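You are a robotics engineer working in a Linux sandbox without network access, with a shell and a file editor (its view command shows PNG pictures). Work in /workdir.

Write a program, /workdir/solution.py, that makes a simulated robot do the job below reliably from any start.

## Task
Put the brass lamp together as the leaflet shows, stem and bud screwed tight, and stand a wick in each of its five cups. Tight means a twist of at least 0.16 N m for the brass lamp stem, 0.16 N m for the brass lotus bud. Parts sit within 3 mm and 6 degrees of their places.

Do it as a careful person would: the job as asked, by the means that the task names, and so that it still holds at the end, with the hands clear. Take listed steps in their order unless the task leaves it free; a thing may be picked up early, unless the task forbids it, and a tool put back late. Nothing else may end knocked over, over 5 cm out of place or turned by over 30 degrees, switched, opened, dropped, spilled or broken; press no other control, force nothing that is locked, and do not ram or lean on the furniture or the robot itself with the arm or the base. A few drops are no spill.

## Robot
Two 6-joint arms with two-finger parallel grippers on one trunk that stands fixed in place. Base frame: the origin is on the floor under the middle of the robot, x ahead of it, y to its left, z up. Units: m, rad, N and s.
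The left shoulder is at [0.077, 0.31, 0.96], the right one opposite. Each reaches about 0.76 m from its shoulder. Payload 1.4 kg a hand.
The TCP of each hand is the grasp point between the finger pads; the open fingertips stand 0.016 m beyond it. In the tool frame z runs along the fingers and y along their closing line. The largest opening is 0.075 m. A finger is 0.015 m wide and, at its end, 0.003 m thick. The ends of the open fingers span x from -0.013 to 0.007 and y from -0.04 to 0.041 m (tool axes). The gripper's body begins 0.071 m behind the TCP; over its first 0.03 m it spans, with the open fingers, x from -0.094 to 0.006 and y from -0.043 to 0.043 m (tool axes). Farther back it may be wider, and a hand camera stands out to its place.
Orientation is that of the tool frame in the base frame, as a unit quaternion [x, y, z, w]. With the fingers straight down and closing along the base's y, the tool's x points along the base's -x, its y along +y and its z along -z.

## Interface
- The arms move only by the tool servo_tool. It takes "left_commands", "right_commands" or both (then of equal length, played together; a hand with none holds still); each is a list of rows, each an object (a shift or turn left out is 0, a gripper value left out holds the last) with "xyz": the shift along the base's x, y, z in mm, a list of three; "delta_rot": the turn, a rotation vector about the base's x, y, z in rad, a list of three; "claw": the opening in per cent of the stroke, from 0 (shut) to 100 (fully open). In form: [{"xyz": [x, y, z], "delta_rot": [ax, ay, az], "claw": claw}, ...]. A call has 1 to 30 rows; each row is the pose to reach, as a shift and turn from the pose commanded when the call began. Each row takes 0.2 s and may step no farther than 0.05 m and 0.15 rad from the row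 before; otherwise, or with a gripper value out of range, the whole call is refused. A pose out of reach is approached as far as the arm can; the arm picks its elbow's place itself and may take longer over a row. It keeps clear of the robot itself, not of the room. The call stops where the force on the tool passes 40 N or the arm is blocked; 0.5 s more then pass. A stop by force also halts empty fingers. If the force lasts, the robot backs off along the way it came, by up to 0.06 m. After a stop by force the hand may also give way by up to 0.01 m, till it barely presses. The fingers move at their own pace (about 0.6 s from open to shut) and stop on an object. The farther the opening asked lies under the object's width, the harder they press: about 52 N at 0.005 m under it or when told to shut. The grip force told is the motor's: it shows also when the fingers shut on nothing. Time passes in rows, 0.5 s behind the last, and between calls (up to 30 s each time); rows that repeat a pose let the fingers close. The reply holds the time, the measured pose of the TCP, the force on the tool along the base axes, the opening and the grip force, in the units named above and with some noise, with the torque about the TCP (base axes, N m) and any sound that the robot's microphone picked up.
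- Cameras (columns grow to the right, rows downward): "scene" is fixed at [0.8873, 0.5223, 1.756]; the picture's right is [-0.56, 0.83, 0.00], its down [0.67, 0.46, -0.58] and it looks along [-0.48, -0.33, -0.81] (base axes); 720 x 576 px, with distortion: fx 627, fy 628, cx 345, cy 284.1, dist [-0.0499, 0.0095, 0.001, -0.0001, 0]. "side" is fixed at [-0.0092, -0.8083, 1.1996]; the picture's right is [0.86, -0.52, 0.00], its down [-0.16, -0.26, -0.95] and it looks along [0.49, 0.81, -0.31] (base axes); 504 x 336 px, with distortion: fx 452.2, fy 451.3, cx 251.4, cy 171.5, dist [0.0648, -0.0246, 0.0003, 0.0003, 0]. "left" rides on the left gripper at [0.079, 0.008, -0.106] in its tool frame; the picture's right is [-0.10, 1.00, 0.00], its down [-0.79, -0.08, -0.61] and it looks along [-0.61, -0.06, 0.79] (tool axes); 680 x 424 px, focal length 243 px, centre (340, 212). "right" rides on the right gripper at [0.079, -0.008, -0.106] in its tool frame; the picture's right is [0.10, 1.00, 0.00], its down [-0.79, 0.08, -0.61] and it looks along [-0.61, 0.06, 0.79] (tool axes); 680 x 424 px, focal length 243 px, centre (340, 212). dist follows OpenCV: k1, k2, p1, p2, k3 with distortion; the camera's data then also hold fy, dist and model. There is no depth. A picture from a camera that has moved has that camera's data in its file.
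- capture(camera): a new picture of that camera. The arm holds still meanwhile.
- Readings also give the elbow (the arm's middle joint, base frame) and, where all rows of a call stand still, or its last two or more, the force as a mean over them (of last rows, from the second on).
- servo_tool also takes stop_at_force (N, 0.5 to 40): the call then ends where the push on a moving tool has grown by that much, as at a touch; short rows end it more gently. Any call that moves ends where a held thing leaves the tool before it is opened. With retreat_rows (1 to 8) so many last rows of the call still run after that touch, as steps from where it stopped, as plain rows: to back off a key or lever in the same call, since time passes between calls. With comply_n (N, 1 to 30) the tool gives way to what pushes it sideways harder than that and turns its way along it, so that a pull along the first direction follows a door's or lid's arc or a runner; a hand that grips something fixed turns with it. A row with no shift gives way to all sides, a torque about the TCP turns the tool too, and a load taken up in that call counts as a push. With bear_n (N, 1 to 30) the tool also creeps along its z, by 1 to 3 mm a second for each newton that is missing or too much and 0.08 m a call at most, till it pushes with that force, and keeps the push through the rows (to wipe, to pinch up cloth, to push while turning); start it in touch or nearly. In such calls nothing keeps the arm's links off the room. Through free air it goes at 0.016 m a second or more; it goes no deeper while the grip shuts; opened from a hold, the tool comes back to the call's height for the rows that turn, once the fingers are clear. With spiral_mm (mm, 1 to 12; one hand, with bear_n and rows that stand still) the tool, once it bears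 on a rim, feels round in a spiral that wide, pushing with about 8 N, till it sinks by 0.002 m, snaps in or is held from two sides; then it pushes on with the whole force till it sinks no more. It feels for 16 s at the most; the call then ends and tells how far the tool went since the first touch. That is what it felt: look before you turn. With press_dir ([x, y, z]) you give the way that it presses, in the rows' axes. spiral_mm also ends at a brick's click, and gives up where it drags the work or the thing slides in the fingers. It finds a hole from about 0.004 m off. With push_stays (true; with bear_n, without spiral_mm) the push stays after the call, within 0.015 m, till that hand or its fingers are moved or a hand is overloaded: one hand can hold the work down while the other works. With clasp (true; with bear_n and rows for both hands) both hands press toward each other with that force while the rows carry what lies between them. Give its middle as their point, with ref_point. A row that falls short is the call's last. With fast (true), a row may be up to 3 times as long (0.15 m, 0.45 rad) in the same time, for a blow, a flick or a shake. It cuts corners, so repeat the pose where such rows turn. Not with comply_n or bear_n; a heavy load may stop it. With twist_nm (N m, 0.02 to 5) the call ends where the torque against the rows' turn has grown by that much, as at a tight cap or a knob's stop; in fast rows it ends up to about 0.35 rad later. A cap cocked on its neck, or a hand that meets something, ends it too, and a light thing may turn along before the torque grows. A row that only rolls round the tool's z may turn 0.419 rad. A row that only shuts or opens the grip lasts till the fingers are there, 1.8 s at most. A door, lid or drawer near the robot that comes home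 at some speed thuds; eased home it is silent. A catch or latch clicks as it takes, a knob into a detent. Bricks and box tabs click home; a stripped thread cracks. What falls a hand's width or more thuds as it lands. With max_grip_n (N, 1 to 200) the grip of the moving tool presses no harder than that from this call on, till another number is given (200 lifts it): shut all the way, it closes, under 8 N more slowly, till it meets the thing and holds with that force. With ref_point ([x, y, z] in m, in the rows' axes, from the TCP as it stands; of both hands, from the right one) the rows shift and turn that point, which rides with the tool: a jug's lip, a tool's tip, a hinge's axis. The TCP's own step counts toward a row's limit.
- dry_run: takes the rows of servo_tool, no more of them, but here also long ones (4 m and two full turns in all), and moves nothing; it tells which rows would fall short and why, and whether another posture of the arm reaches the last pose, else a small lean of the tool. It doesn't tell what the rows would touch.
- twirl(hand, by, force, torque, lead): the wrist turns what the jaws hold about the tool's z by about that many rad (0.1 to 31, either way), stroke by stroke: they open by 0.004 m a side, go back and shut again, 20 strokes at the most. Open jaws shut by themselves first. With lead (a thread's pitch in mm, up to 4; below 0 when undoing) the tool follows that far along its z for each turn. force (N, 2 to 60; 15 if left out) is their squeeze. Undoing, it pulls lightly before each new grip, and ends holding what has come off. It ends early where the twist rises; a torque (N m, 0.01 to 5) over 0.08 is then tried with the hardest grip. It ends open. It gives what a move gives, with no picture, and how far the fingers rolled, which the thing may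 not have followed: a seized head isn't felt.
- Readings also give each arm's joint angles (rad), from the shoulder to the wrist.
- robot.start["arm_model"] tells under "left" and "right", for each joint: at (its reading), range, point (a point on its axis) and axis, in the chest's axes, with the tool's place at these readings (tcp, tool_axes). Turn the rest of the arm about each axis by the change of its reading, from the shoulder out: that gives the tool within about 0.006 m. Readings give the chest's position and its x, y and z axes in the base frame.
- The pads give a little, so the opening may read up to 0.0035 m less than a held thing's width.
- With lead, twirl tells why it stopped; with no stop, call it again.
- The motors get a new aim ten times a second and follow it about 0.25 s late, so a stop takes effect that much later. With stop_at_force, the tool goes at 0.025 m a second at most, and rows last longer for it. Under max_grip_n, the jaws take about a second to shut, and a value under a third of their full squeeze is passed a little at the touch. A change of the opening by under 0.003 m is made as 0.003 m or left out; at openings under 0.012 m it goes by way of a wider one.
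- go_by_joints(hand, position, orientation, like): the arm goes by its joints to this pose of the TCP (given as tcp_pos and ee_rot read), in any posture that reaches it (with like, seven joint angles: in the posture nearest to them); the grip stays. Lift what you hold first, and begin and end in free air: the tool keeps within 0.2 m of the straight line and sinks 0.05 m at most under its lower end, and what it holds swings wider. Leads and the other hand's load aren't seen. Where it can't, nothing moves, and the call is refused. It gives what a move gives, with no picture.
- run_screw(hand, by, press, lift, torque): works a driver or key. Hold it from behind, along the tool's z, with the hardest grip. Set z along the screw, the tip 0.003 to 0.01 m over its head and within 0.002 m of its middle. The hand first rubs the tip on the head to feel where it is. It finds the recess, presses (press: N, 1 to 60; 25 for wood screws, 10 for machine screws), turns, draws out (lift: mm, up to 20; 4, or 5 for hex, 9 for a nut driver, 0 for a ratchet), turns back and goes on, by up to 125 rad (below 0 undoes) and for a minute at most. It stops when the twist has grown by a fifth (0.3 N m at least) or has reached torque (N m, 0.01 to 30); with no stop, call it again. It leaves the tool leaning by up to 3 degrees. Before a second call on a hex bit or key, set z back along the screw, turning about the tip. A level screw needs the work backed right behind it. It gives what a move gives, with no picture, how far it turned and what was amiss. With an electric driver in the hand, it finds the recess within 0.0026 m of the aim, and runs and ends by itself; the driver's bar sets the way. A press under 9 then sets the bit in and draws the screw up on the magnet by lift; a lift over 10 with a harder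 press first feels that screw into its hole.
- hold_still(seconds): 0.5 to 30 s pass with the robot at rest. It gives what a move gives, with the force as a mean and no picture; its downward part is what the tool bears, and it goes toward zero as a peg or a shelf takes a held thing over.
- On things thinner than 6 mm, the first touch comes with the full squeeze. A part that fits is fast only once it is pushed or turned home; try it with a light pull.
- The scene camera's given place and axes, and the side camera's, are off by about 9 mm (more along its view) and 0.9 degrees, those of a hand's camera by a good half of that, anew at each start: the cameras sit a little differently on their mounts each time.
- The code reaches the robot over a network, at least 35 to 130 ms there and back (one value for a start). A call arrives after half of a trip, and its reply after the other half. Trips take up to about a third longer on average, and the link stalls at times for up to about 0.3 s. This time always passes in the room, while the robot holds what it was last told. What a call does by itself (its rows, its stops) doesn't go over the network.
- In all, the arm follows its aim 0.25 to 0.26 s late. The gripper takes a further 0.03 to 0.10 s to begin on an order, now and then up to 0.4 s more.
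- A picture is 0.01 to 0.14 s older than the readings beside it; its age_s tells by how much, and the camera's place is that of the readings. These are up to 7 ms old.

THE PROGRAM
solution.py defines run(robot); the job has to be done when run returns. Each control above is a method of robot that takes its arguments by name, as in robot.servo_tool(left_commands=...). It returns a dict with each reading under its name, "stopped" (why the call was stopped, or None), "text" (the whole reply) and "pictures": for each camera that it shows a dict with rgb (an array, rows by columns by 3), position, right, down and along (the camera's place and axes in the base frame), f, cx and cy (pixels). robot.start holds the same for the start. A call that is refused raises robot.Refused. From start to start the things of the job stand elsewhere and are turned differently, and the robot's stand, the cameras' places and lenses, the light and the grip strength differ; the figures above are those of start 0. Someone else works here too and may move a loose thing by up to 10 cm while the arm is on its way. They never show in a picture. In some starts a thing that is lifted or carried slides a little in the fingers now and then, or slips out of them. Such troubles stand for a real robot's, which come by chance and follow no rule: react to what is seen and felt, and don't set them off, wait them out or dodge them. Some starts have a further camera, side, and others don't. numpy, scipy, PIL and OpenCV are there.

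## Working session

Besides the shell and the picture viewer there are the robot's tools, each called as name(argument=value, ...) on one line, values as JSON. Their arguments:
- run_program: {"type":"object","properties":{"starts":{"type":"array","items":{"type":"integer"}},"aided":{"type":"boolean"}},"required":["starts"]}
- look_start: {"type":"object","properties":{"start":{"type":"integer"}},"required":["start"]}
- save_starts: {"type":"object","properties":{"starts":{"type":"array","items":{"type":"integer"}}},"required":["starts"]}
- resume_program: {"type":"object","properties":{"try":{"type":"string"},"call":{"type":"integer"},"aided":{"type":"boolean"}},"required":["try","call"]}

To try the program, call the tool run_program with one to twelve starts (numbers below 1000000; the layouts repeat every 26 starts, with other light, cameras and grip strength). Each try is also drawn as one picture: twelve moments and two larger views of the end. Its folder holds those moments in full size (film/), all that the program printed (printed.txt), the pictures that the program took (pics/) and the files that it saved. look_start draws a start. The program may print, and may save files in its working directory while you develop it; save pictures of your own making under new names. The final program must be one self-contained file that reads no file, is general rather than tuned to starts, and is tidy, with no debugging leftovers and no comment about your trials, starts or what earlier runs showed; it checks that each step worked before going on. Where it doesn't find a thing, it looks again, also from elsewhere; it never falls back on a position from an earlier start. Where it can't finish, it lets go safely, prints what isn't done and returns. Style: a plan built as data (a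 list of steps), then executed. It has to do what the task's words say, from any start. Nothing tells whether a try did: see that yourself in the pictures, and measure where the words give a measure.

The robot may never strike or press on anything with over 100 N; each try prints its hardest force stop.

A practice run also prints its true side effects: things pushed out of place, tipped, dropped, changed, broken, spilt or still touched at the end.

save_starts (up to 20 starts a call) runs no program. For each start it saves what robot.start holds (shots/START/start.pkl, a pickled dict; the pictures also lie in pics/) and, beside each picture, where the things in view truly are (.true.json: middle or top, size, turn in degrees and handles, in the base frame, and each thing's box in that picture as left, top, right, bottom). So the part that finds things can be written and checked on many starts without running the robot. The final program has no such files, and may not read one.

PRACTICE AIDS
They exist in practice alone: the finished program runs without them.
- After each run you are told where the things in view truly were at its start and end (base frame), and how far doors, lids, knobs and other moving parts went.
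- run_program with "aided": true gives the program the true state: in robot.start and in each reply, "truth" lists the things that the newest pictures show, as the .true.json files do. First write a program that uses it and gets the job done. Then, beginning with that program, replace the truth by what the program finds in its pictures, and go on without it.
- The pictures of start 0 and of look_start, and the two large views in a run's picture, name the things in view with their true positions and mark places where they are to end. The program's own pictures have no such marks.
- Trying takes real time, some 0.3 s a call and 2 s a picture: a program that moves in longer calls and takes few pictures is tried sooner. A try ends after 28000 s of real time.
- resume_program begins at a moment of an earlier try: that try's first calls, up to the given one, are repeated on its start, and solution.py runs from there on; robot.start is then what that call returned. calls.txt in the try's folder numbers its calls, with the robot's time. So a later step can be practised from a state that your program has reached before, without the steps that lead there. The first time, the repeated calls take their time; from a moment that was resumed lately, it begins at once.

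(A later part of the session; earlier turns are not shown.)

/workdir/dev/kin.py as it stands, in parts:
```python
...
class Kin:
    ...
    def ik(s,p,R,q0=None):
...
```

run_program(starts=[4], aided=true)

```text
start 4: the program ran to its end; ended at 29 s after 27 calls; force stops 0; side effects: none; picture: runs/003_start4/film.png
truly, at the start (base frame, m): brass lamp foot middle [0.422, 0.216, 0.784], turned 169.0 degrees; brass drip dish middle [0.49, 0.0, 0.771], turned -93.0 degrees; five-cup lamp ring middle [0.444, -0.118, 0.772], turned -93.0 degrees; cotton wick middle [0.309, 0.003, 0.757], turned 85.0 degrees; cotton wick middle [0.433, -0.262, 0.757], turned 177.0 degrees; cotton wick middle [0.399, 0.025, 0.779], turned -59.0 degrees; cotton wick middle [0.34, -0.241, 0.766], turned 40.0 degrees; cotton wick middle [0.34, -0.132, 0.779], turned -79.0 degrees; brass lamp stem middle [0.509, -0.202, 0.827], turned -93.0 degrees; brass lotus bud middle [0.568, -0.18, 0.763], turned 10.0 degrees; sponge middle [0.4, -0.59, 0.766]; lamp parts board middle [0.446, -0.083, 0.762], turned -93.0 degrees
truly, at the end (base frame, m): brass lamp foot middle [0.422, 0.216, 0.784], turned 169.0 degrees; brass drip dish middle [0.49, 0.0, 0.771], turned -93.0 degrees; five-cup lamp ring middle [0.444, -0.118, 0.772], turned -93.0 degrees; cotton wick middle [0.309, 0.003, 0.757], turned 85.0 degrees; cotton wick middle [0.433, -0.262, 0.757], turned 177.0 degrees; cotton wick middle [0.399, 0.025, 0.779], turned -59.0 degrees; cotton wick middle [0.34, -0.241, 0.766], turned 40.0 degrees; cotton wick middle [0.34, -0.132, 0.779], turned -79.0 degrees; brass lamp stem middle [0.582, -0.228, 0.772], turned -136.0 degrees; brass lotus bud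 middle [0.573, -0.17, 0.763], turned 9.0 degrees; lamp parts board middle [0.446, -0.083, 0.762], turned -93.0 degrees; small potted plant middle [0.673, -0.164, 0.825], turned -90.0 degrees; swing switch middle [0.674, -0.335, 0.802], turned to -0.0 degrees (shut 0.0, open 24.0); umbrella switch middle [0.674, -0.382, 0.802], turned to -0.0 degrees (shut 0.0, open 24.0); lamp leaflet middle [0.452, 0.557, 0.883], turned -89.0 degrees; carousel switch middle [0.674, -0.429, 0.802], turned to -0.0 degrees (shut 0.0, open 24.0)
truly, parts that move: swing switch turns from 0 (shut) to 24 (open) degrees: -0 at the start, -0 to -0 on the way, -0 at the end; umbrella switch turns from 0 (shut) to 24 (open) degrees: -0 at the start, -0 to -0 on the way, -0 at the end; carousel switch turns from 0 (shut) to 24 (open) degrees: -0 at the start, -0 to -0 on the way, -0 at the end
4, -0.59, 0.766], 'corners': [[0.44, -0.626, 0.753], [0.417, -0.539, 0.753], [0.359, -0.555, 0.753], [0.383, -0.641, 0.779]], 'top_z': 0.782}, {'name': 'lamp parts board', 'centre': [0.446, -0.083, 0.762], 'size': [0.31, 0.23, 0.025], 'yaw': -93.0, 'tilt': 0, 'foot_top_z': [0.75, 0.775]}]
move left [0.3226 0.2467 0.915 ] err [ 1.055  -2.1341  4.    ] [-0.2674 -1.0026  0.1669] None [-0.1, -0.9, 0.8] []
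move left [0.3226 0.2467 0.915 ] err [-0.145   0.1659 -1.3   ] [ 0.0514  0.34   -0.3036] None [-1.1, 0.1, 1.3] []
taken
move left [0.3809 0.2287 0.836 ] err [-3.9205  3.9926 -0.2   ] [ 0.2673  1.0023 -0.0597] None [-3.5, 0.6, -0.8] []
move left [0.3809 0.2287 0.836 ] err [ 0.6795  1.1926 -0.6   ] [-0.0343 -0.2267  0.3936] None [-3.9, 1.5, 0.1] []
taken
move left [0.3731 0.2311 0.8102] err [ 1.7755 -2.819  -4.2493] [0.3803 0.7182 0.2331] None [2.4, -1.3, 0.1] []
move left [0.3731 0.2311 0.8102] err [-0.6245 -1.319  -0.1493] [-0.0858 -0.4161 -0.0728] None [3.3, -1.5, -0.7] []
taken
move left [0.27 0.35 0.98] err [-0.3 -2.1 -2.2] [-0.6875  0.2292 -0.3438] None [-1.9, -0.7, -2.5] []
move right [ 0.3  -0.3   0.98] err [-1.4 -1.4 -0.1] [ 0.1146 -0.4584  0.1146] None [-3.4, -0.5, -1.7] []
move right [ 0.3272 -0.1541  0.9267] err [-2.6623 -2.4579  0.7   ] [-0.2332  0.776  -0.1669] None [-2.2, -1.1, -0.5] []
move right [ 0.3272 -0.1541  0.9267] err [0.5377 0.2421 0.6   ] [-0.1475  0.2095 -0.0536] None [-1.4, -1.4, -1.3] []
taken
move right [ 0.4029 -0.1307  0.824 ] err [-0.4205  3.5074  2.1   ] [-0.0791 -0.2437 -0.1669] None [-4.6, -1.7, 0.1] []
move right [ 0.4029 -0.1307  0.824 ] err [4.4795 1.7074 1.6   ] [ 0.3809 -0.986   0.1903] None [1.1, 0.7, 0.7] []
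taken
move right [ 0.5327 -0.1909  0.8071] err [1.9519 1.4047 1.5   ] [ 0.7204 -0.9338  0.0597] None [-4.0, -0.5, 1.1] []
move right [ 0.5327 -0.1909  0.8071] err [-4.2481 -2.0953 -4.6   ] [-0.3978  1.0986 -0.0536] None [0.5, -0.9, -0.5] []
taken
move right [ 0.4467 -0.0296  0.8134] err [ 1.2084 -2.6711 -7.1207] [-1.1296  1.1446 -0.0824] None [3.7, 2.3, 0.0] []
move right [ 0.4467 -0.0296  0.8134] err [-1.1916 -0.8711 -1.8207] [-0.2632  0.1953  0.2237] None [0.4, 0.5, 1.1] []
taken
move right [ 0.3  -0.2   0.95] err [3.6 4.4 6.5] [ 0.1146 -1.8333  0.5729] None [0.7, 0.4, -0.7] []
move right [ 0.4256 -0.2104  0.8518] err [-0.5776  1.1702  6.8105] [ 0.6437  0.297  -0.4863] None [1.5, 1.3, 1.9] []
move right [ 0.4256 -0.2104  0.8518] err [-1.5776 -0.8298 -1.4895] [0.1254 0.018  0.0703] None [-1.9, -0.4, 1.4] []
taken
```

```bash
cd /workdir; ls -R runs/003_start4 | head -50; cat runs/003_start4/calls.txt | head -8; head -c 600 runs/003_start4/printed.txt; python3 -c "
import pickle
L=pickle.load(open('runs/003_start4/log.pkl','rb'))
print(L[1]['text']);print(L[1].keys());print(L[3].keys())"
```

```text
runs/003_start4:
calls.txt
film
film.png
log.pkl
pics
printed.txt
solution.py

runs/003_start4/film:
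00_0s.png
01_5s.png
02_5s.png
03_12s.png
04_12s.png
05_17s.png
06_17s.png
07_23s.png
08_23s.png
09_29s.png
10_29s.png
11_29s.png

runs/003_start4/pics:
000_left.json
000_left.png
000_right.json
000_right.png
000_scene.json
000_scene.png
000_side.json
000_side.png
003_left.json
003_left.png
007_left.json
007_left.png
010_left.json
010_left.png
016_right.json
016_right.png
020_right.json
020_right.png
023_right.json
023_right.png
027_right.json
027_right.png
032_right.json
032_right.png
1 2.0 s servo_tool
2 2.9 s servo_tool
3 3.0 s capture
4 4.4 s servo_tool
5 5.3 s servo_tool
6 5.4 s capture
7 7.0 s servo_tool
8 7.8 s servo_tool
dict_keys(['stopped', 'text', 'time', 'left_tcp_pos', 'left_ee_rot', 'left_ft_force', 'left_moment', 'left_grip_width', 'left_grip_force', 'left_joint angles', 'left_elbow', 'right_tcp_pos', 'right_ee_rot', 'right_ft_force', 'right_moment', 'right_grip_width', 'right_grip_force', 'right_joint angles', 'right_elbow', 'chest position', 'chest axes', 'truth', 'pictures', 'arm_model'])
[{'name': 'brass lamp foot', 'centre': [0.422, 0.216, 0.784], 'size': [0.116, 0.116, 0.068], 'yaw': 169.0, 'tilt': 0, 'foot_top_z': [0.75, 0.818]}, {'name': 'brass drip dish', 'centre': [0.49, 0.0, 0.771], 'size': [time: 2.0
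left_tcp_pos: [0.3237, 0.2446, 0.919]
left_ee_rot: [0.148, 0.989, -0.001, 0.009]
left_ft_force: [-0.1, -0.9, 0.8]
left_moment: [-0.01, 0.04, 0.04]
left_grip_width: 0.075
left_grip_force: 0.2
left_joint angles: [0.22, 0.169, 0.0, 1.883, 1.073, 1.571, -0.077]
left_elbow: [0.123, 0.286, 1.22]
right_tcp_pos: [0.2391, -0.4888, 0.9746]
right_ee_rot: [0.001, 1.0, -0.004, 0.002]
right_ft_force: [-0.3, 0.0, 0.3]
right_moment: [-0.02, 0.01, 0.03]
right_grip_width: 0.075
right_grip_force: 0.0
right_joint angles: [-0.7, 0.068, 0.0, 1.775, 1.29, 1.574, -0.698]
right_elbow: [0.0892, -0.3249, 1.2231]
left joints allow a turn about the tool's z of: [2.094, -2.269]
chest position: [-0.0, -0.0001, 0.96]
chest axes: [[1.0, 0.0, 0.0], [0.0, 1.0, 0.0], [0.0, 0.0, 1.0]]
dict_keys(['stopped', 'text', 'time', 'left_tcp_pos', 'left_ee_rot', 'left_ft_force', 'left_moment', 'left_grip_width', 'left_grip_force', 'left_joint angles', 'left_elbow', 'right_tcp_pos', 'right_ee_rot', 'right_ft_force', 'right_moment', 'right_grip_width', 'right_grip_force', 'right_joint angles', 'right_elbow', "left joints allow a turn about the tool's z of", 'chest position', 'chest axes', 'truth', 'pictures'])
dict_keys(['stopped', 'text', 'taken', 'truth', 'pictures'])
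```

View /workdir/runs/003_start4/film.png

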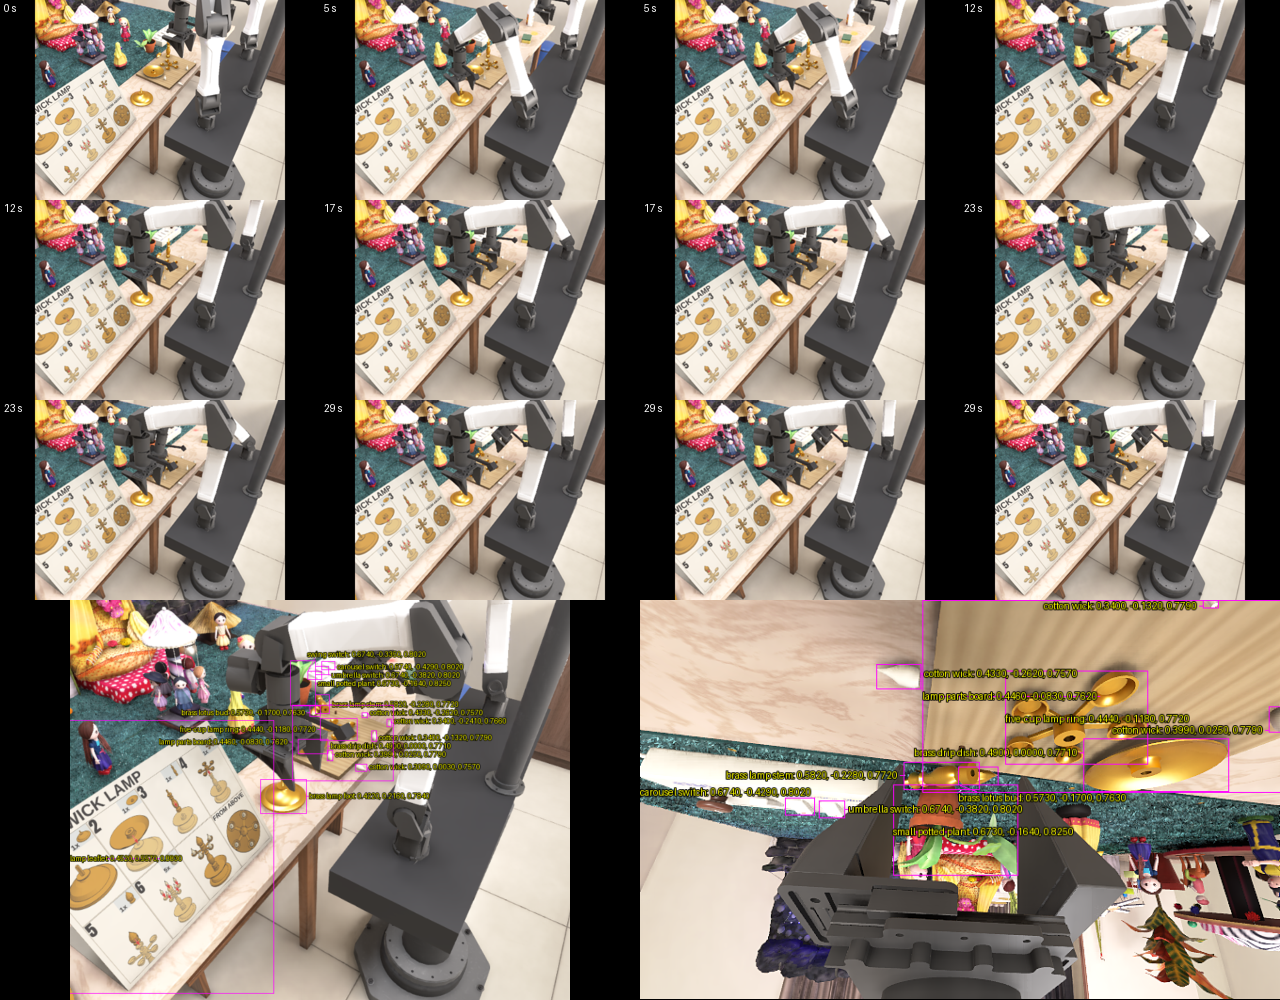

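```bash
cd /workdir; cat > dev/mont.py <<'E'
import sys,cv2,numpy as np
# mont.py out cols scale files...
out,cols,sc=sys.argv[1],int(sys.argv[2]),float(sys.argv[3])
ims=[]
for f in sys.argv[4:]:
    im=cv2.imread(f)
    if 'left' in f or 'right' in f: im=im[::-1,::-1]
    im=cv2.resize(im,(int(680*sc),int(424*sc)),interpolation=cv2.INTER_CUBIC if sc>1 else cv2.INTER_AREA)
    cv2.putText(im,f.split('/')[-1][:-4],(5,18),0,.6,(0,0,255),2); ims.append(im)
while len(ims)%cols: ims.append(np.zeros_like(ims[0]))
cv2.imwrite(out,np.vstack([np.hstack(ims[i:i+cols]) for i in range(0,len(ims),cols)]))
E
cd runs/003_start4/pics; python3 /workdir/dev/mont.py /workdir/v/a.png 2 1.3 003_left.png 007_left.png 010_left.png 016_right.png 020_right.png 027_right.png
```

```text
(no output)
```

View /workdir/v/a.png

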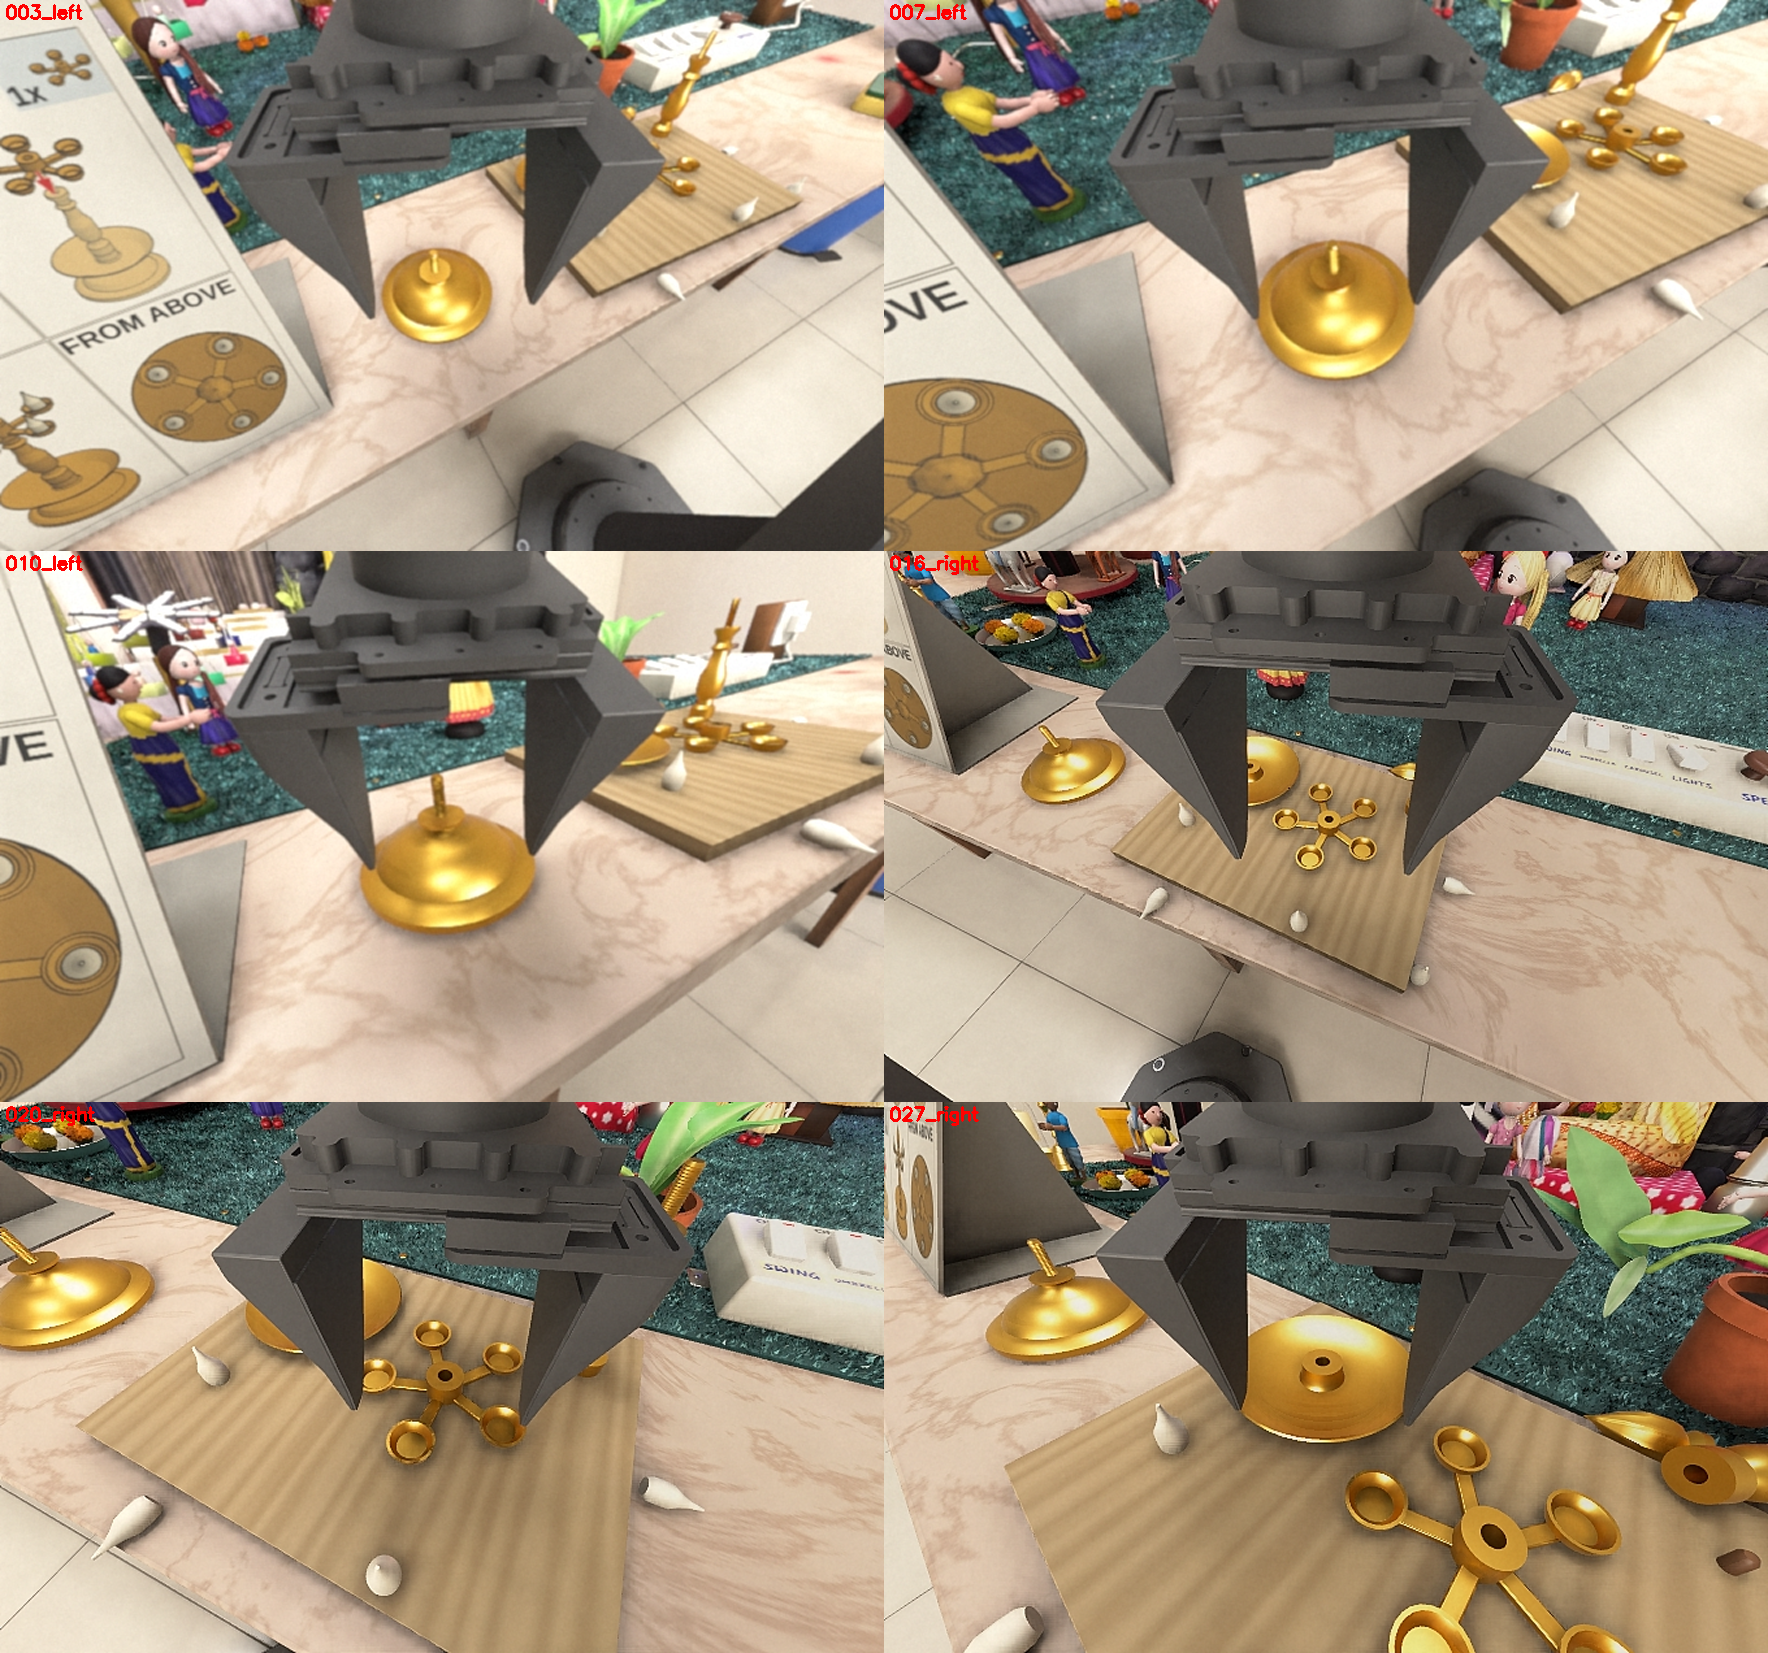

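```bash
cd /workdir; cat > dev/base.py <<'E'
import numpy as np, pickle, json
from scipy.spatial.transform import Rotation as Rot
np.set_printoptions(precision=4,suppress=True,linewidth=200)
def ori(yaw,pitch,roll=0):
    D=np.diag([-1.,1,-1])
    return Rot.from_euler('z',yaw).as_matrix()@Rot.from_euler('y',-pitch).as_matrix()@D@Rot.from_euler('z',roll).as_matrix()
class B:
    def __init__(s,robot):
        s.r=robot; s.last=robot.start; s.log=[('start',{},robot.start)]
        s.cmd={h:s.pose(h) for h in ('left','right')}
    def pose(s,h): return np.array(s.last[h+'_tcp_pos']),Rot.from_quat(s.last[h+'_ee_rot']).as_matrix()
    def call(s,n,**k):
        o=getattr(s.r,n)(**k); s.log.append((n,k,o))
        if 'left_tcp_pos' in o: s.last=o
        return o
    def path(s,h,poses,claw=None,**k):
        p0,R0=s.cmd[h]
        rows=[{'xyz':list((p-p0)*1000),'delta_rot':list(Rot.from_matrix(R@R0.T).as_rotvec())} for p,R in poses]
        if claw is not None:
            for r in rows:r['claw']=claw
        o=s.call('servo_tool',**{h+'_commands':rows},**k)
        s.cmd[h]=poses[-1]
        p,R=poses[-1];p1,R1=s.pose(h)
        o['cmd']=(h,p,R)
        print('move',h,np.array(p),'err',(p1-p)*1000,np.degrees(Rot.from_matrix(R1@R.T).as_rotvec()),o['stopped'],o[h+'_ft_force'])
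        return o
    def line(s,h,p,R,v=.03,w_=.12):
        p0,R0=s.cmd[h]; d=np.array(p)-p0; w=Rot.from_matrix(R@R0.T).as_rotvec()
        n=min(30,int(max(np.linalg.norm(d)/v,np.linalg.norm(w)/w_))+1)
        return [(p0+d*(i+1)/n,Rot.from_rotvec(w*(i+1)/n).as_matrix()@R0) for i in range(n)]
    def move(s,h,p,R,claw=None,hold=0,**k):
        L=s.line(h,p,R)
        return s.path(h,(L+[L[-1]]*hold)[:30],claw,**k)
    def save(s): pickle.dump(s.log,open('log.pkl','wb'))
E
cat dev/base.py > solution.py; sed -n '/^class Kin/,/^def ori/p' dev/kin.py | head -n -1 >> solution.py; cat >> solution.py <<'E'
def run(robot):
    b=B(robot); rng=np.random.default_rng(1)
    for h,sg in (('right',-1),('left',1)):
        o='left' if h=='right' else 'right'
        b.move(o,[.22,-sg*.36,.99],ori(0,0))
        k=Kin(robot.start['arm_model'][h])
        n=0
        while n<26:
            p=np.array([rng.uniform(.24,.42),sg*rng.uniform(-.02,.36 if sg<0 else .2),rng.uniform(.92,1.0)])
            az=np.arctan2(p[1]-sg*.3,p[0]-.06)
            pit=rng.uniform(-.25,.7); roll=rng.uniform(-1.3,1.3)*(n%2)
            if n%5==4: p[0]=min(p[0],.33); p[2]=.85; pit=min(pit,.3)
            R=ori(az+rng.uniform(-.4,.4),pit,roll)
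            q,e=k.ik(p,R)
            if e>1e-4 or (q-k.rng[:,0]).min()<.08 or (k.rng[:,1]-q).min()<.15: continue
            if sg>0 and (p+R@[.079,0,-.106])[1]>.27: continue
            n+=1
            b.move(h,p,R,hold=2)
            b.call('capture',camera=h)
        b.move(h,[.22,sg*.36,.99],ori(0,0))
    b.save()
E
```

```text
(no output)
```

run_program(starts=[4,15])

```text
start 4: the program ran to its end; ended at 155 s after 108 calls; force stops 0; side effects: none; picture: runs/004_start4/film.png
truly, at the start (base frame, m): brass lamp foot middle [0.422, 0.216, 0.784], turned 169.0 degrees; brass drip dish middle [0.49, 0.0, 0.771], turned -93.0 degrees; five-cup lamp ring middle [0.444, -0.118, 0.772], turned -93.0 degrees; cotton wick middle [0.309, 0.003, 0.757], turned 85.0 degrees; cotton wick middle [0.433, -0.262, 0.757], turned 177.0 degrees; cotton wick middle [0.399, 0.025, 0.779], turned -59.0 degrees; cotton wick middle [0.34, -0.241, 0.766], turned 40.0 degrees; cotton wick middle [0.34, -0.132, 0.779], turned -79.0 degrees; brass lamp stem middle [0.509, -0.202, 0.827], turned -93.0 degrees; brass lotus bud middle [0.568, -0.18, 0.763], turned 10.0 degrees; sponge middle [0.4, -0.59, 0.766]; lamp parts board middle [0.446, -0.083, 0.762], turned -93.0 degrees
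truly, at the end (base frame, m): brass lamp foot middle [0.422, 0.216, 0.784], turned 169.0 degrees; brass drip dish middle [0.49, 0.0, 0.771], turned -93.0 degrees; five-cup lamp ring middle [0.444, -0.118, 0.772], turned -93.0 degrees; cotton wick middle [0.309, 0.003, 0.757], turned 85.0 degrees; cotton wick middle [0.433, -0.262, 0.757], turned 177.0 degrees; cotton wick middle [0.399, 0.025, 0.779], turned -59.0 degrees; cotton wick middle [0.34, -0.241, 0.766], turned 40.0 degrees; cotton wick middle [0.34, -0.132, 0.779], turned -79.0 degrees; brass lamp stem middle [0.509, -0.202, 0.827], turned -93.0 degrees; brass lotus bud middle [0.568, -0.18, 0.763], turned 10.0 degrees; lamp leaflet middle [0.452, 0.557, 0.883], turned -89.0 degrees; sponge middle [0.4, -0.59, 0.766]; lamp parts board middle [0.446, -0.083, 0.762], turned -93.0 degrees
truly, parts that move: swing switch turns from 0 (shut) to 24 (open) degrees: -0 at the start, -0 to -0 on the way, -0 at the end; umbrella switch turns from 0 (shut) to 24 (open) degrees: -0 at the start, -0 to -0 on the way, -0 at the end; carousel switch turns from 0 (shut) to 24 (open) degrees: -0 at the start, -0 to -0 on the way, -0 at the end; rose-frocked doll rider turns from -70 (shut) to 70 (open) degrees: -0 at the start, -0 to -0 on the way, -0 at the end
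[ 1.7    -1.7194  4.1   ] [-0.1736 -0.7872 -0.673 ] None [0.0, -0.5, 1.0]
move left [0.2535 0.1918 0.9632] err [ 4.662  -2.6302  2.4991] [-0.5537 -0.5258 -0.1919] None [2.0, 0.0, 1.3]
move left [0.2461 0.0211 0.974 ] err [ 1.1994  3.2054 -0.6752] [-0.1991 -0.3486  0.1323] None [-2.7, 3.4, -1.3]
move left [0.2678 0.0923 0.9315] err [ 0.5163 -0.9667 -0.0202] [0.5457 0.2905 0.0277] None [1.7, -2.2, 0.3]
move left [0.2483 0.0185 0.9353] err [0.0223 2.5362 0.7561] [-0.4313 -0.0447 -0.2567] None [-1.8, 3.6, -1.9]
move left [0.33   0.1552 0.85  ] err [-0.3    -0.6401 -0.3   ] [0.3105 0.3391 0.3618] None [0.0, -1.1, 0.6]
move left [0.2613 0.0593 0.9275] err [ 0.7411  3.2419 -3.1869] [ 0.195  -0.2068  0.2375] None [-0.3, 1.6, -1.5]
move left [0.2919 0.0015 0.9793] err [0.701  3.3026 0.1244] [-0.0775 -0.2414  0.9041] None [-0.9, 2.8, -1.2]
move left [0.3173 0.1307 0.9325] err [ 0.4965 -5.0448  0.8923] [-0.7653 -0.5126 -0.5786] None [-0.4, -1.0, 0.9]
move left [0.279  0.0712 0.9571] err [ 1.5384  1.377  -1.3592] [0.4351 0.0704 0.1033] None [1.2, -0.9, 0.5]
move left [ 0.33   -0.0064  0.85  ] err [-0.4     1.4937  2.3   ] [-0.7126  0.1562  0.6761] None [-2.5, 3.4, -0.2]
move left [0.2638 0.0651 0.9471] err [ 2.4078 -2.1807 -1.6356] [-0.1036 -0.0721  0.1029] None [1.3, -1.4, 0.4]
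move left [0.3537 0.1156 0.9226] err [-3.2154 -0.6044 -0.2665] [-0.2862 -0.2347 -0.7687] None [-1.2, 1.0, -0.1]
move left [0.3562 0.1883 0.948 ] err [ 3.0702 -0.4195 -1.0507] [ 0.2311 -0.5109 -0.3394] None [2.0, -0.8, 0.6]
move left [0.2899 0.1011 0.9646] err [-0.584   1.83   -0.7927] [-0.3104  0.1144  0.751 ] None [-1.4, 1.1, -2.8]
move left [0.33   0.0808 0.85  ] err [-1.6    -0.0775  2.1   ] [-0.0823 -0.833  -0.6473] None [-3.8, 1.6, -0.4]
move left [0.3517 0.035  0.9519] err [ 0.6423  1.196  -3.1433] [0.4313 0.8938 0.7366] None [2.8, -1.5, 0.6]
move left [ 0.2518 -0.0085  0.9369] err [-0.1538  1.9212  0.0881] [-0.4852  0.3681  0.9539] None [-1.2, 2.8, -0.6]
move left [0.2889 0.1068 0.9844] err [-0.9213 -1.3988 -2.0359] [ 0.0583  0.5584 -0.588 ] None [1.7, -1.2, 0.6]
move left [0.3743 0.0079 0.9845] err [ 0.8293  1.0008 -2.7079] [ 0.3777  0.5216 -0.2101] None [3.5, -1.5, 0.9]
move left [0.2754 0.0336 0.85  ] err [ 1.1861 -0.5684  4.2   ] [-0.9283 -0.2408  0.4756] None [-0.1, 0.9, 1.1]
move left [0.2784 0.1513 0.9422] err [ 1.3304 -1.4877 -0.5279] [-0.0255 -0.1982 -0.0426] None [1.2, -1.7, 0.3]
move left [0.22 0.36 0.99] err [-1.  -3.1 -2.3] [-0.4584 -0.4584  0.    ] None [-1.9, -1.1, -1.8]

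start 15: the program ran to its end; ended at 152 s after 108 calls; force stops 0; side effects: none; picture: runs/004_start15/film.png
truly, at the start (base frame, m): brass lamp foot middle [0.557, 0.216, 0.784], turned 31.0 degrees; brass drip dish middle [0.528, 0.022, 0.771], turned -167.0 degrees; five-cup lamp ring middle [0.505, -0.13, 0.772], turned -90.0 degrees; cotton wick middle [0.411, 0.0, 0.779], turned 67.0 degrees; cotton wick middle [0.402, -0.128, 0.779], turned 161.0 degrees; cotton wick middle [0.626, -0.093, 0.769], turned 92.0 degrees; cotton wick middle [0.44, -0.227, 0.779], turned 179.0 degrees; cotton wick middle [0.38, -0.085, 0.766], turned 41.0 degrees; brass lamp stem middle [0.575, -0.21, 0.827], turned -90.0 degrees; brass lotus bud middle [0.407, -0.172, 0.777], turned -83.0 degrees; sponge middle [0.45, -0.59, 0.766]; lamp parts board middle [0.505, -0.095, 0.762], turned -90.0 degrees
truly, at the end (base frame, m): brass lamp foot middle [0.557, 0.216, 0.784], turned 31.0 degrees; brass drip dish middle [0.528, 0.022, 0.771], turned -167.0 degrees; five-cup lamp ring middle [0.505, -0.13, 0.772], turned -90.0 degrees; cotton wick middle [0.411, 0.0, 0.779], turned 67.0 degrees; cotton wick middle [0.402, -0.128, 0.779], turned 161.0 degrees; cotton wick middle [0.626, -0.093, 0.769], turned 92.0 degrees; cotton wick middle [0.44, -0.227, 0.779], turned 179.0 degrees; cotton wick middle [0.38, -0.085, 0.766], turned 41.0 degrees; brass lamp stem middle [0.575, -0.21, 0.827], turned -90.0 degrees; brass lotus bud middle [0.407, -0.172, 0.777], turned -83.0 degrees; lamp leaflet middle [0.484, 0.546, 0.883], turned -91.0 degrees; sponge middle [0.45, -0.59, 0.766]
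truly, parts that move: swing switch turns from 0 (shut) to 24 (open) degrees: -0 at the start, -0 to -0 on the way, -0 at the end; umbrella switch turns from 0 (shut) to 24 (open) degrees: -0 at the start, -0 to -0 on the way, -0 at the end; carousel switch turns from 0 (shut) to 24 (open) degrees: -0 at the start, -0 to -0 on the way, -0 at the end
    -1.0194  4.9   ] [ 0.0053 -0.6036 -0.4189] None [-0.9, -0.7, 1.2]
move left [0.2535 0.1918 0.9632] err [ 2.562  -2.4302  0.5991] [-0.4448 -0.3195 -0.4171] None [2.4, -0.6, 1.1]
move left [0.2461 0.0211 0.974 ] err [ 0.9994  3.3054 -0.6752] [-0.0525 -0.6336  0.1742] None [-1.4, 3.0, -2.4]
move left [0.2678 0.0923 0.9315] err [ 1.5163 -0.3667 -0.4202] [0.8009 0.0437 0.358 ] None [2.4, -2.1, 1.3]
move left [0.2483 0.0185 0.9353] err [-0.2777  1.3362 -0.4439] [-0.4946  0.2295 -0.0288] None [-0.6, 2.9, -1.0]
move left [0.33   0.1552 0.85  ] err [-0.9     0.1599 -1.6   ] [0.6811 0.6005 0.3746] None [2.2, -2.0, -0.1]
move left [0.2613 0.0593 0.9275] err [ 0.8411  2.1419 -1.5869] [ 0.2172 -0.241  -0.0149] None [-1.0, 1.7, -0.8]
move left [0.2919 0.0015 0.9793] err [0.901  2.6026 0.8244] [-0.4063 -0.2616  0.8085] None [-1.9, 3.1, -2.0]
move left [0.3173 0.1307 0.9325] err [ 2.6965 -3.7448  3.7923] [-0.9206 -0.8268 -0.6208] None [0.2, -0.9, 1.4]
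move left [0.279  0.0712 0.9571] err [ 2.0384  1.777  -0.9592] [0.6792 0.0966 0.1236] None [2.4, -0.4, 1.3]
move left [ 0.33   -0.0064  0.85  ] err [-0.5     2.2937  2.3   ] [-0.5865  0.0779  0.4384] None [-2.4, 2.4, -0.1]
move left [0.2638 0.0651 0.9471] err [ 3.8078 -3.7807  1.2644] [-0.1213 -0.6692  0.4777] None [1.5, -2.4, 1.0]
move left [0.3537 0.1156 0.9226] err [-3.6154 -1.2044 -0.6665] [-0.1223  0.2221 -0.7403] None [-1.9, 0.9, -0.5]
move left [0.3562 0.1883 0.948 ] err [ 2.6702 -0.5195 -2.0507] [ 0.7978 -0.2886 -0.5191] None [0.9, -0.9, -0.5]
move left [0.2899 0.1011 0.9646] err [-1.084   0.43   -1.1927] [-0.766   0.1484  0.5983] None [-2.3, 1.7, -1.5]
move left [0.33   0.0808 0.85  ] err [-1.2     0.3225  0.9   ] [-0.0601 -0.724  -0.5295] None [-3.1, 2.1, 1.0]
move left [0.3517 0.035  0.9519] err [ 0.9423  1.696  -1.9433] [0.1884 0.7484 0.9311] None [2.5, -1.2, 0.3]
move left [ 0.2518 -0.0085  0.9369] err [-0.2538  1.1212  0.6881] [-0.6016  0.3623  0.5929] None [-0.8, 1.8, -0.5]
move left [0.2889 0.1068 0.9844] err [ 0.7787 -0.9988 -1.4359] [ 0.1446  0.4219 -0.3644] None [1.9, -0.9, 0.7]
move left [0.3743 0.0079 0.9845] err [ 1.3293  0.1008 -1.2079] [ 0.3777  0.5216 -0.2101] None [2.9, -1.4, 1.7]
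move left [0.2754 0.0336 0.85  ] err [ 1.1861 -1.6684  5.5   ] [-0.8941 -0.0999  0.7707] None [0.7, -0.7, 1.4]
move left [0.2784 0.1513 0.9422] err [ 2.8304 -2.0877  1.0721] [-0.0365 -0.5153  0.4032] None [0.9, -2.0, 0.0]
move left [0.22 0.36 0.99] err [-1.7 -2.4 -2.4] [-0.4584 -0.3438  0.2292] None [-2.2, -0.7, -2.3]
```

```bash
cd /workdir; ls runs
```

```text
003_start4
004_start15
004_start4
```

```bash
cd /workdir; cat > dev/ba.py <<'E'
import numpy as np,pickle,cv2,sys
from scipy.spatial.transform import Rotation as Rot
from scipy.optimize import least_squares
from scipy.sparse import lil_matrix
sys.path.insert(0,'dev')
from kin import *
np.set_printoptions(precision=2,suppress=True,linewidth=200)
def load(run):
    L=pickle.load(open(f'runs/{run}/log.pkl','rb')); V=[]; last=L[0][2]
    for n,k,o in L:
        if n=='capture':
            h=k['camera'];p=o['pictures'][h]
            if h in('left','right'):
              V.append(dict(h=h,rgb=p['rgb'],c=np.array(p['position']),R=Rot.from_matrix(np.array([p['right'],p['down'],p['along']]).T).as_matrix(),q=np.array(last[h+'_joint angles'])[[0,1,3,4,5,6]],last=last))
        elif 'time' in o: last=o
    return L,V
def masks(V):
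    M={}
    for h in('left','right'):
        A=np.array([v['rgb'].astype(np.float32) for v in V if v['h']==h])
        sat=(A.max(3)-A.min(3)); dark=(A.max(3)<150)&(sat<22)
        m=(dark.mean(0)>.85).astype(np.uint8)
        m=cv2.morphologyEx(m,cv2.MORPH_CLOSE,np.ones((5,5)))
        M[h]=m
    return M
if __name__=='__main__':
    run=sys.argv[1]
    L,V=load(run); M=masks(V)
    cv2.imwrite('v/mask.png',np.hstack([M['left'],M['right']])*255)
    sift=cv2.SIFT_create(1500,contrastThreshold=.015)
    for v in V:
        m=(1-cv2.dilate(M[v['h']],np.ones((15,15))))*255
        kp,d=sift.detectAndCompute(cv2.cvtColor(v['rgb'],cv2.COLOR_RGB2GRAY),m)
        v['kp']=np.array([k.pt for k in kp])+.25; v['d']=np.sqrt(d/d.sum(1,keepdims=True))
    K=np.array([[243.1,0,340],[0,243.1,212],[0,0,1]])
    par={}
    def find(a):
        while par.setdefault(a,a)!=a: par[a]=par[par[a]]; a=par[a]
        return a
    for i,a in enumerate(V):
        for j,b in enumerate(V[:i]):
            S=a['d']@b['d'].T; o=np.argpartition(-S,1,axis=1)[:,:2]; r=np.arange(len(S))
            d1=np.sqrt(np.maximum(2-2*S[r,o[:,0]],0));d2=np.sqrt(np.maximum(2-2*S[r,o[:,1]],0))
            ok=(d1<.72*d2)&(S.argmax(0)[o[:,0]]==r)
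            ia=r[ok];ib=o[ok,0]
            if len(ia)<25: continue
            E,m=cv2.findEssentialMat(a['kp'][ia],b['kp'][ib],K,cv2.USAC_MAGSAC,.999,1.)
            if m is None or m.sum()<20: continue
            for x,y in zip(ia[m[:,0]>0],ib[m[:,0]>0]): par[find((i,x))]=find((j,y))
    T={}
    for a in list(par): T.setdefault(find(a),[]).append(a)
    T=[t for t in T.values() if len(t)>=4 and len({i for i,_ in t})==len(t)]
    print(len(T),'tracks')
    obs=np.array([(n,i,*V[i]['kp'][k]) for n,t in enumerate(T) for i,k in t])
    pickle.dump(obs,open(f'dev/obs_{run}.pkl','wb'))
    print(np.bincount(obs[:,1].astype(int)))
E
time python3 dev/ba.py 004_start4; python3 dev/ba.py 004_start15
```

```text
850 tracks
[126 119  52  73  41 106  94 110  54   5 132  89 118 135  22  39 145  40  91  96 171  25  80 136  56  41 134  73 109  15  40 102 131 150 133   0 200   5 126 209 147 211 123  44 138  11 165   0  85
  41 158 151]
762 tracks
[ 74 102  51  36  32  74  65  84  47  10 124  37 104  87  19  43 118  45  94  87 107  33  87  78  15  64 170  56 121  45  50 130 134 158 130   0 175  37 116 209 130 184 168  72 143  20 190   0  71
  56 142 153]
real	0m18.459s
user	0m32.349s
sys	0m0.585s
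```

```bash
cd /workdir; cat > dev/ba2.py <<'E'
from ba import *
def skew(v):
    S=np.zeros(v.shape[:-1]+(3,3));S[...,0,1]=-v[...,2];S[...,0,2]=v[...,1];S[...,1,0]=v[...,2];S[...,1,2]=-v[...,0];S[...,2,0]=-v[...,1];S[...,2,1]=v[...,0];return S
def free_ba(V,obs,f=243.1):
    pi=obs[:,0].astype(int);vi=obs[:,1].astype(int);uv=obs[:,2:]
    C=np.array([v['c'] for v in V]);R=np.array([v['R'] for v in V]);C0=C.copy();R0=R.copy()
    n=pi.max()+1;m=len(V)
    d=np.einsum('nij,nj->ni',R[vi],np.c_[(uv-[340,212])/f,np.ones(len(uv))]);d/=np.linalg.norm(d,axis=1)[:,None]
    A=np.zeros((n,3,3));b=np.zeros((n,3));P=np.eye(3)-d[:,:,None]*d[:,None,:]
    np.add.at(A,pi,P);np.add.at(b,pi,np.einsum('nij,nj->ni',P,C[vi]))
    g=np.zeros((n,3));np.add.at(g,pi,C[vi]+d*.4);g/=np.bincount(pi)[:,None]
    X=np.linalg.solve(A+.01*np.eye(3),(b+.01*g)[...,None])[...,0]
    intr=np.array([f,340,212,0.])
    for it in range(60):
        sc=max(.5,20*.8**it)
        Y=np.einsum('nji,nj->ni',R[vi],X[pi]-C[vi]);z=np.maximum(Y[:,2],.03);xy=Y[:,:2]/z[:,None];r2=(xy**2).sum(1)[:,None]
        r=xy*(1+intr[3]*r2)*intr[0]+intr[1:3]-uv
        w=1/(1+(r**2).sum(1)/sc**2)/.3**2*(Y[:,2]>.03)
        Jp=np.zeros((len(r),2,3));Jp[:,0,0]=Jp[:,1,1]=f/z;Jp[:,:,2]=-xy*(f/z)[:,None]
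        JX=Jp@R[vi].transpose(0,2,1)
        Jc=np.concatenate([-JX,JX@skew(X[pi]-C[vi])],2)
        J=np.zeros((len(r),2,6*m+4))
        for k in range(6):J[np.arange(len(r)),:,6*vi+k]=Jc[:,:,k]
        J[:,:,-4]=xy;J[:,0,-3]=1;J[:,1,-2]=1;J[:,:,-1]=xy*r2*f
        Hx=np.zeros((n,3,3));np.add.at(Hx,pi,JX.transpose(0,2,1)@JX*w[:,None,None]);Hx+=np.eye(3)*(100 if it<40 else 10)
        gx=np.zeros((n,3));np.add.at(gx,pi,np.einsum('nij,ni->nj',JX,r*w[:,None]))
        W=np.zeros((n,3,6*m+4));np.add.at(W,pi,JX.transpose(0,2,1)@J*w[:,None,None])
        Jf=J.reshape(-1,6*m+4);wf=np.repeat(w,2)
        H=Jf.T@(Jf*wf[:,None]);gc=Jf.T@(wf*r.ravel())
        pw=np.r_[np.tile([1/.02**2]*3+[1/.1**2]*3,m),[1e6,1e6,1e6,1e12] if it<30 or not FREE else [1,1,1,100]]
        cur=np.r_[np.c_[C-C0,Rot.from_matrix(R@R0.transpose(0,2,1)).as_rotvec()].ravel(),intr-[f,340,212,0]]
        H+=np.diag(pw);gc+=pw*cur
        Hi=np.linalg.inv(Hx);HW=Hi@W
        S=H-W.reshape(-1,6*m+4).T@HW.reshape(-1,6*m+4)
        dc=-np.linalg.solve(S,gc-np.einsum('nij,ni->j',HW,gx))
        X-=np.einsum('nij,nj->ni',Hi,gx)+HW@dc
        intr+=dc[-4:];dc=dc[:-4].reshape(m,6);C+=dc[:,:3];R=Rot.from_rotvec(dc[:,3:]).as_matrix()@R
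    e=np.linalg.norm(r,axis=1)
    print('median px',np.median(e),'inl',(e<1).mean(),intr, intr[3])
    return C,R,X,np.bincount(vi,e<1,minlength=m),np.bincount(pi,e<1)
FREE=True
if __name__=='__main__':
    run=sys.argv[1];L,V=load(run);obs=pickle.load(open(f'dev/obs_{run}.pkl','rb'))
    C,R,X,ni,npi=free_ba(V,obs)
    pickle.dump((C,R,X,ni,npi),open(f'dev/ba_{run}.pkl','wb'))
    for i,v in enumerate(V):
        if i%3==0: print(v['h'][0],int(ni[i]),v['q'],(C[i]-v['c'])*1000,np.degrees(Rot.from_matrix(R[i]@v['R'].T).as_rotvec()))
E
cd /workdir; export PYTHONPATH=dev; time python3 dev/ba2.py 004_start4;  python3 dev/ba2.py 004_start15
```

```text
Traceback (most recent call last):
  File "/workdir/dev/ba2.py", line 1, in <module>
    from ba import *
  File "/workdir/dev/ba.py", line 1, in <module>
    import numpy as np,pickle,cv2,sys
ModuleNotFoundError: No module named 'cv2'

real	0m0.105s
user	0m0.144s
sys	0m0.019s
Traceback (most recent call last):
  File "/workdir/dev/ba2.py", line 1, in <module>
    from ba import *
  File "/workdir/dev/ba.py", line 1, in <module>
    import numpy as np,pickle,cv2,sys
ModuleNotFoundError: No module named 'cv2'
```

```bash
cd /workdir; echo $PYTHONPATH; time python3 dev/ba2.py 004_start4;  python3 dev/ba2.py 004_start15
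```

```text
median px 0.2614087223736219 inl 0.8623647130896467 [243.16 339.83 212.17   0.  ] 0.0004763072705930156
r 112 [-0.13 -0.39  2.41  0.47  1.62  0.07] [ 1.11  3.24 -3.79] [ 1.24  0.35 -0.78]
r 64 [ 0.24  0.35  1.47  1.3   1.57 -1.14] [2.2  2.53 1.07] [ 0.16  0.21 -0.51]
r 85 [ 0.66  0.29  1.45  1.19  1.53 -0.18] [-0.84 -1.44  1.96] [-0.41 -0.03 -0.89]
r 4 [0.87 0.38 1.91 0.56 1.6  0.95] [-26.13  -8.81   3.48] [-4.97 -6.18  2.59]
r 97 [ 0.38 -0.46  2.31  0.87  1.59  0.06] [ 0.03 -1.53 -1.86] [ 0.31  0.29 -0.94]
r 35 [0.68 0.57 1.22 1.22 1.57 0.41] [-2.99  1.87  1.14] [-0.78 -0.25 -0.5 ]
r 75 [ 0.04  0.05  1.78  0.87  1.41 -0.34] [-0.07  2.49 -0.79] [ 0.61  0.77 -0.65]
r 22 [ 0.51  0.05  2.01  0.52  1.52 -1.07] [ 0.03 -1.73 -2.97] [ 0.59  0.73 -0.66]
r 50 [-0.26  0.04  2.31  0.7   1.58  0.08] [ 5.29  4.04 -1.73] [ 0.35  0.33 -0.48]
l 71 [ 0.7   0.52  1.14  1.16  1.62 -0.62] [-1.23  7.26 -0.61] [ 0.26  0.12 -0.23]
l 30 [ 0.55  0.4   1.85  0.85  1.57 -0.1 ] [-3.25 -5.44  3.02] [-0.51  0.79 -1.34]
l 130 [ 0.66 -0.09  2.12  0.72  1.41  0.2 ] [-0.39 -1.47 -2.53] [ 0.33 -0.46 -0.25]
l 179 [ 0.86  0.05  1.99  0.79  1.51 -0.19] [ 5.42 -1.25  2.07] [ 0.09 -0.83 -0.23]
l 180 [ 0.65 -0.12  2.1   0.65  1.29  0.01] [ 0.79  0.95 -4.77] [ 0.35 -0.93  0.61]
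l 99 [0.61 0.02 2.08 0.56 1.75 0.33] [-8.81 -1.42  0.34] [ 1.03  0.87 -0.07]
l 8 [0.63 0.7  1.43 1.19 1.56 0.41] [-0.3  -0.32  6.32] [-1.2   0.95 -1.76]
l 71 [0.67 0.27 1.5  1.37 1.57 0.22] [ 1.48  2.29 -1.32] [-0.56  0.61 -1.45]
l 124 [ 0.56 -0.41  2.38  0.56  1.46 -0.2 ] [-4.6  -5.4  -3.61] [ 0.77 -0.27  0.56]
median px 0.30879801449075983 inl 0.8363556915009832 [242.94 340.   212.01  -0.  ] -0.00010808512320472787
r 59 [-0.13 -0.39  2.41  0.47  1.61  0.06] [-3.4  -5.71  5.15] [-2.02 -2.09  1.54]
r 29 [ 0.24  0.36  1.46  1.31  1.57 -1.14] [-1.73 -4.13 -2.51] [ 0.91 -1.75  1.72]
r 53 [ 0.66  0.3   1.44  1.2   1.53 -0.18] [-1.59  3.51 -2.82] [ 1.44 -1.25  1.34]
r 7 [0.87 0.37 1.9  0.56 1.61 0.95] [-8.99  5.36 -1.65] [ 1.75 -1.12  1.95]
r 85 [ 0.38 -0.46  2.31  0.86  1.59  0.06] [-4.02  2.83  3.4 ] [ 0.39 -2.01  1.47]
r 34 [0.68 0.57 1.22 1.22 1.56 0.41] [-5.51  4.84 -4.88] [ 1.7 -1.   1.7]
r 76 [ 0.04  0.06  1.77  0.88  1.42 -0.34] [-1.34 -2.36  0.97] [-1.07 -2.58  1.77]
r 22 [ 0.51  0.06  2.01  0.53  1.52 -1.06] [ 0.08 -0.63  2.76] [ 0.34 -1.97  1.4 ]
r 8 [-0.26  0.04  2.32  0.7   1.57  0.08] [-10.97  -2.45   0.48] [-1.24 -2.55  1.38]
l 55 [ 0.7   0.52  1.15  1.15  1.62 -0.61] [ 5.59 -2.18 -2.4 ] [-0.57  1.67  1.09]
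l 38 [ 0.55  0.4   1.85  0.86  1.57 -0.1 ] [ 4.38 -2.26 -0.41] [-0.39  1.26  0.69]
l 133 [ 0.67 -0.09  2.12  0.71  1.41  0.21] [ 4.08 -0.36  0.9 ] [-0.4   1.72  0.75]
l 158 [ 0.86  0.05  1.98  0.8   1.51 -0.19] [ 5.26 -0.56  0.64] [-0.21  1.46  1.03]
l 178 [ 0.65 -0.12  2.1   0.65  1.29  0.01] [ 5.25 -0.06 -0.02] [-0.33  2.03  0.88]
l 137 [0.61 0.03 2.07 0.56 1.75 0.33] [ 2.75 -1.15  0.76] [-1.14  1.68  0.47]
l 13 [0.63 0.71 1.43 1.19 1.56 0.41] [ 3.51 -2.01 -1.39] [-0.28  0.78  0.64]
l 59 [0.67 0.28 1.5  1.37 1.57 0.22] [ 5.96 -0.47 -0.25] [-0.28  1.14  0.69]
l 124 [ 0.57 -0.41  2.37  0.56  1.47 -0.19] [ 4.33 -1.32  0.31] [-0.92  1.92  0.65]
real	0m5.918s
user	0m10.788s
sys	0m0.466s
```

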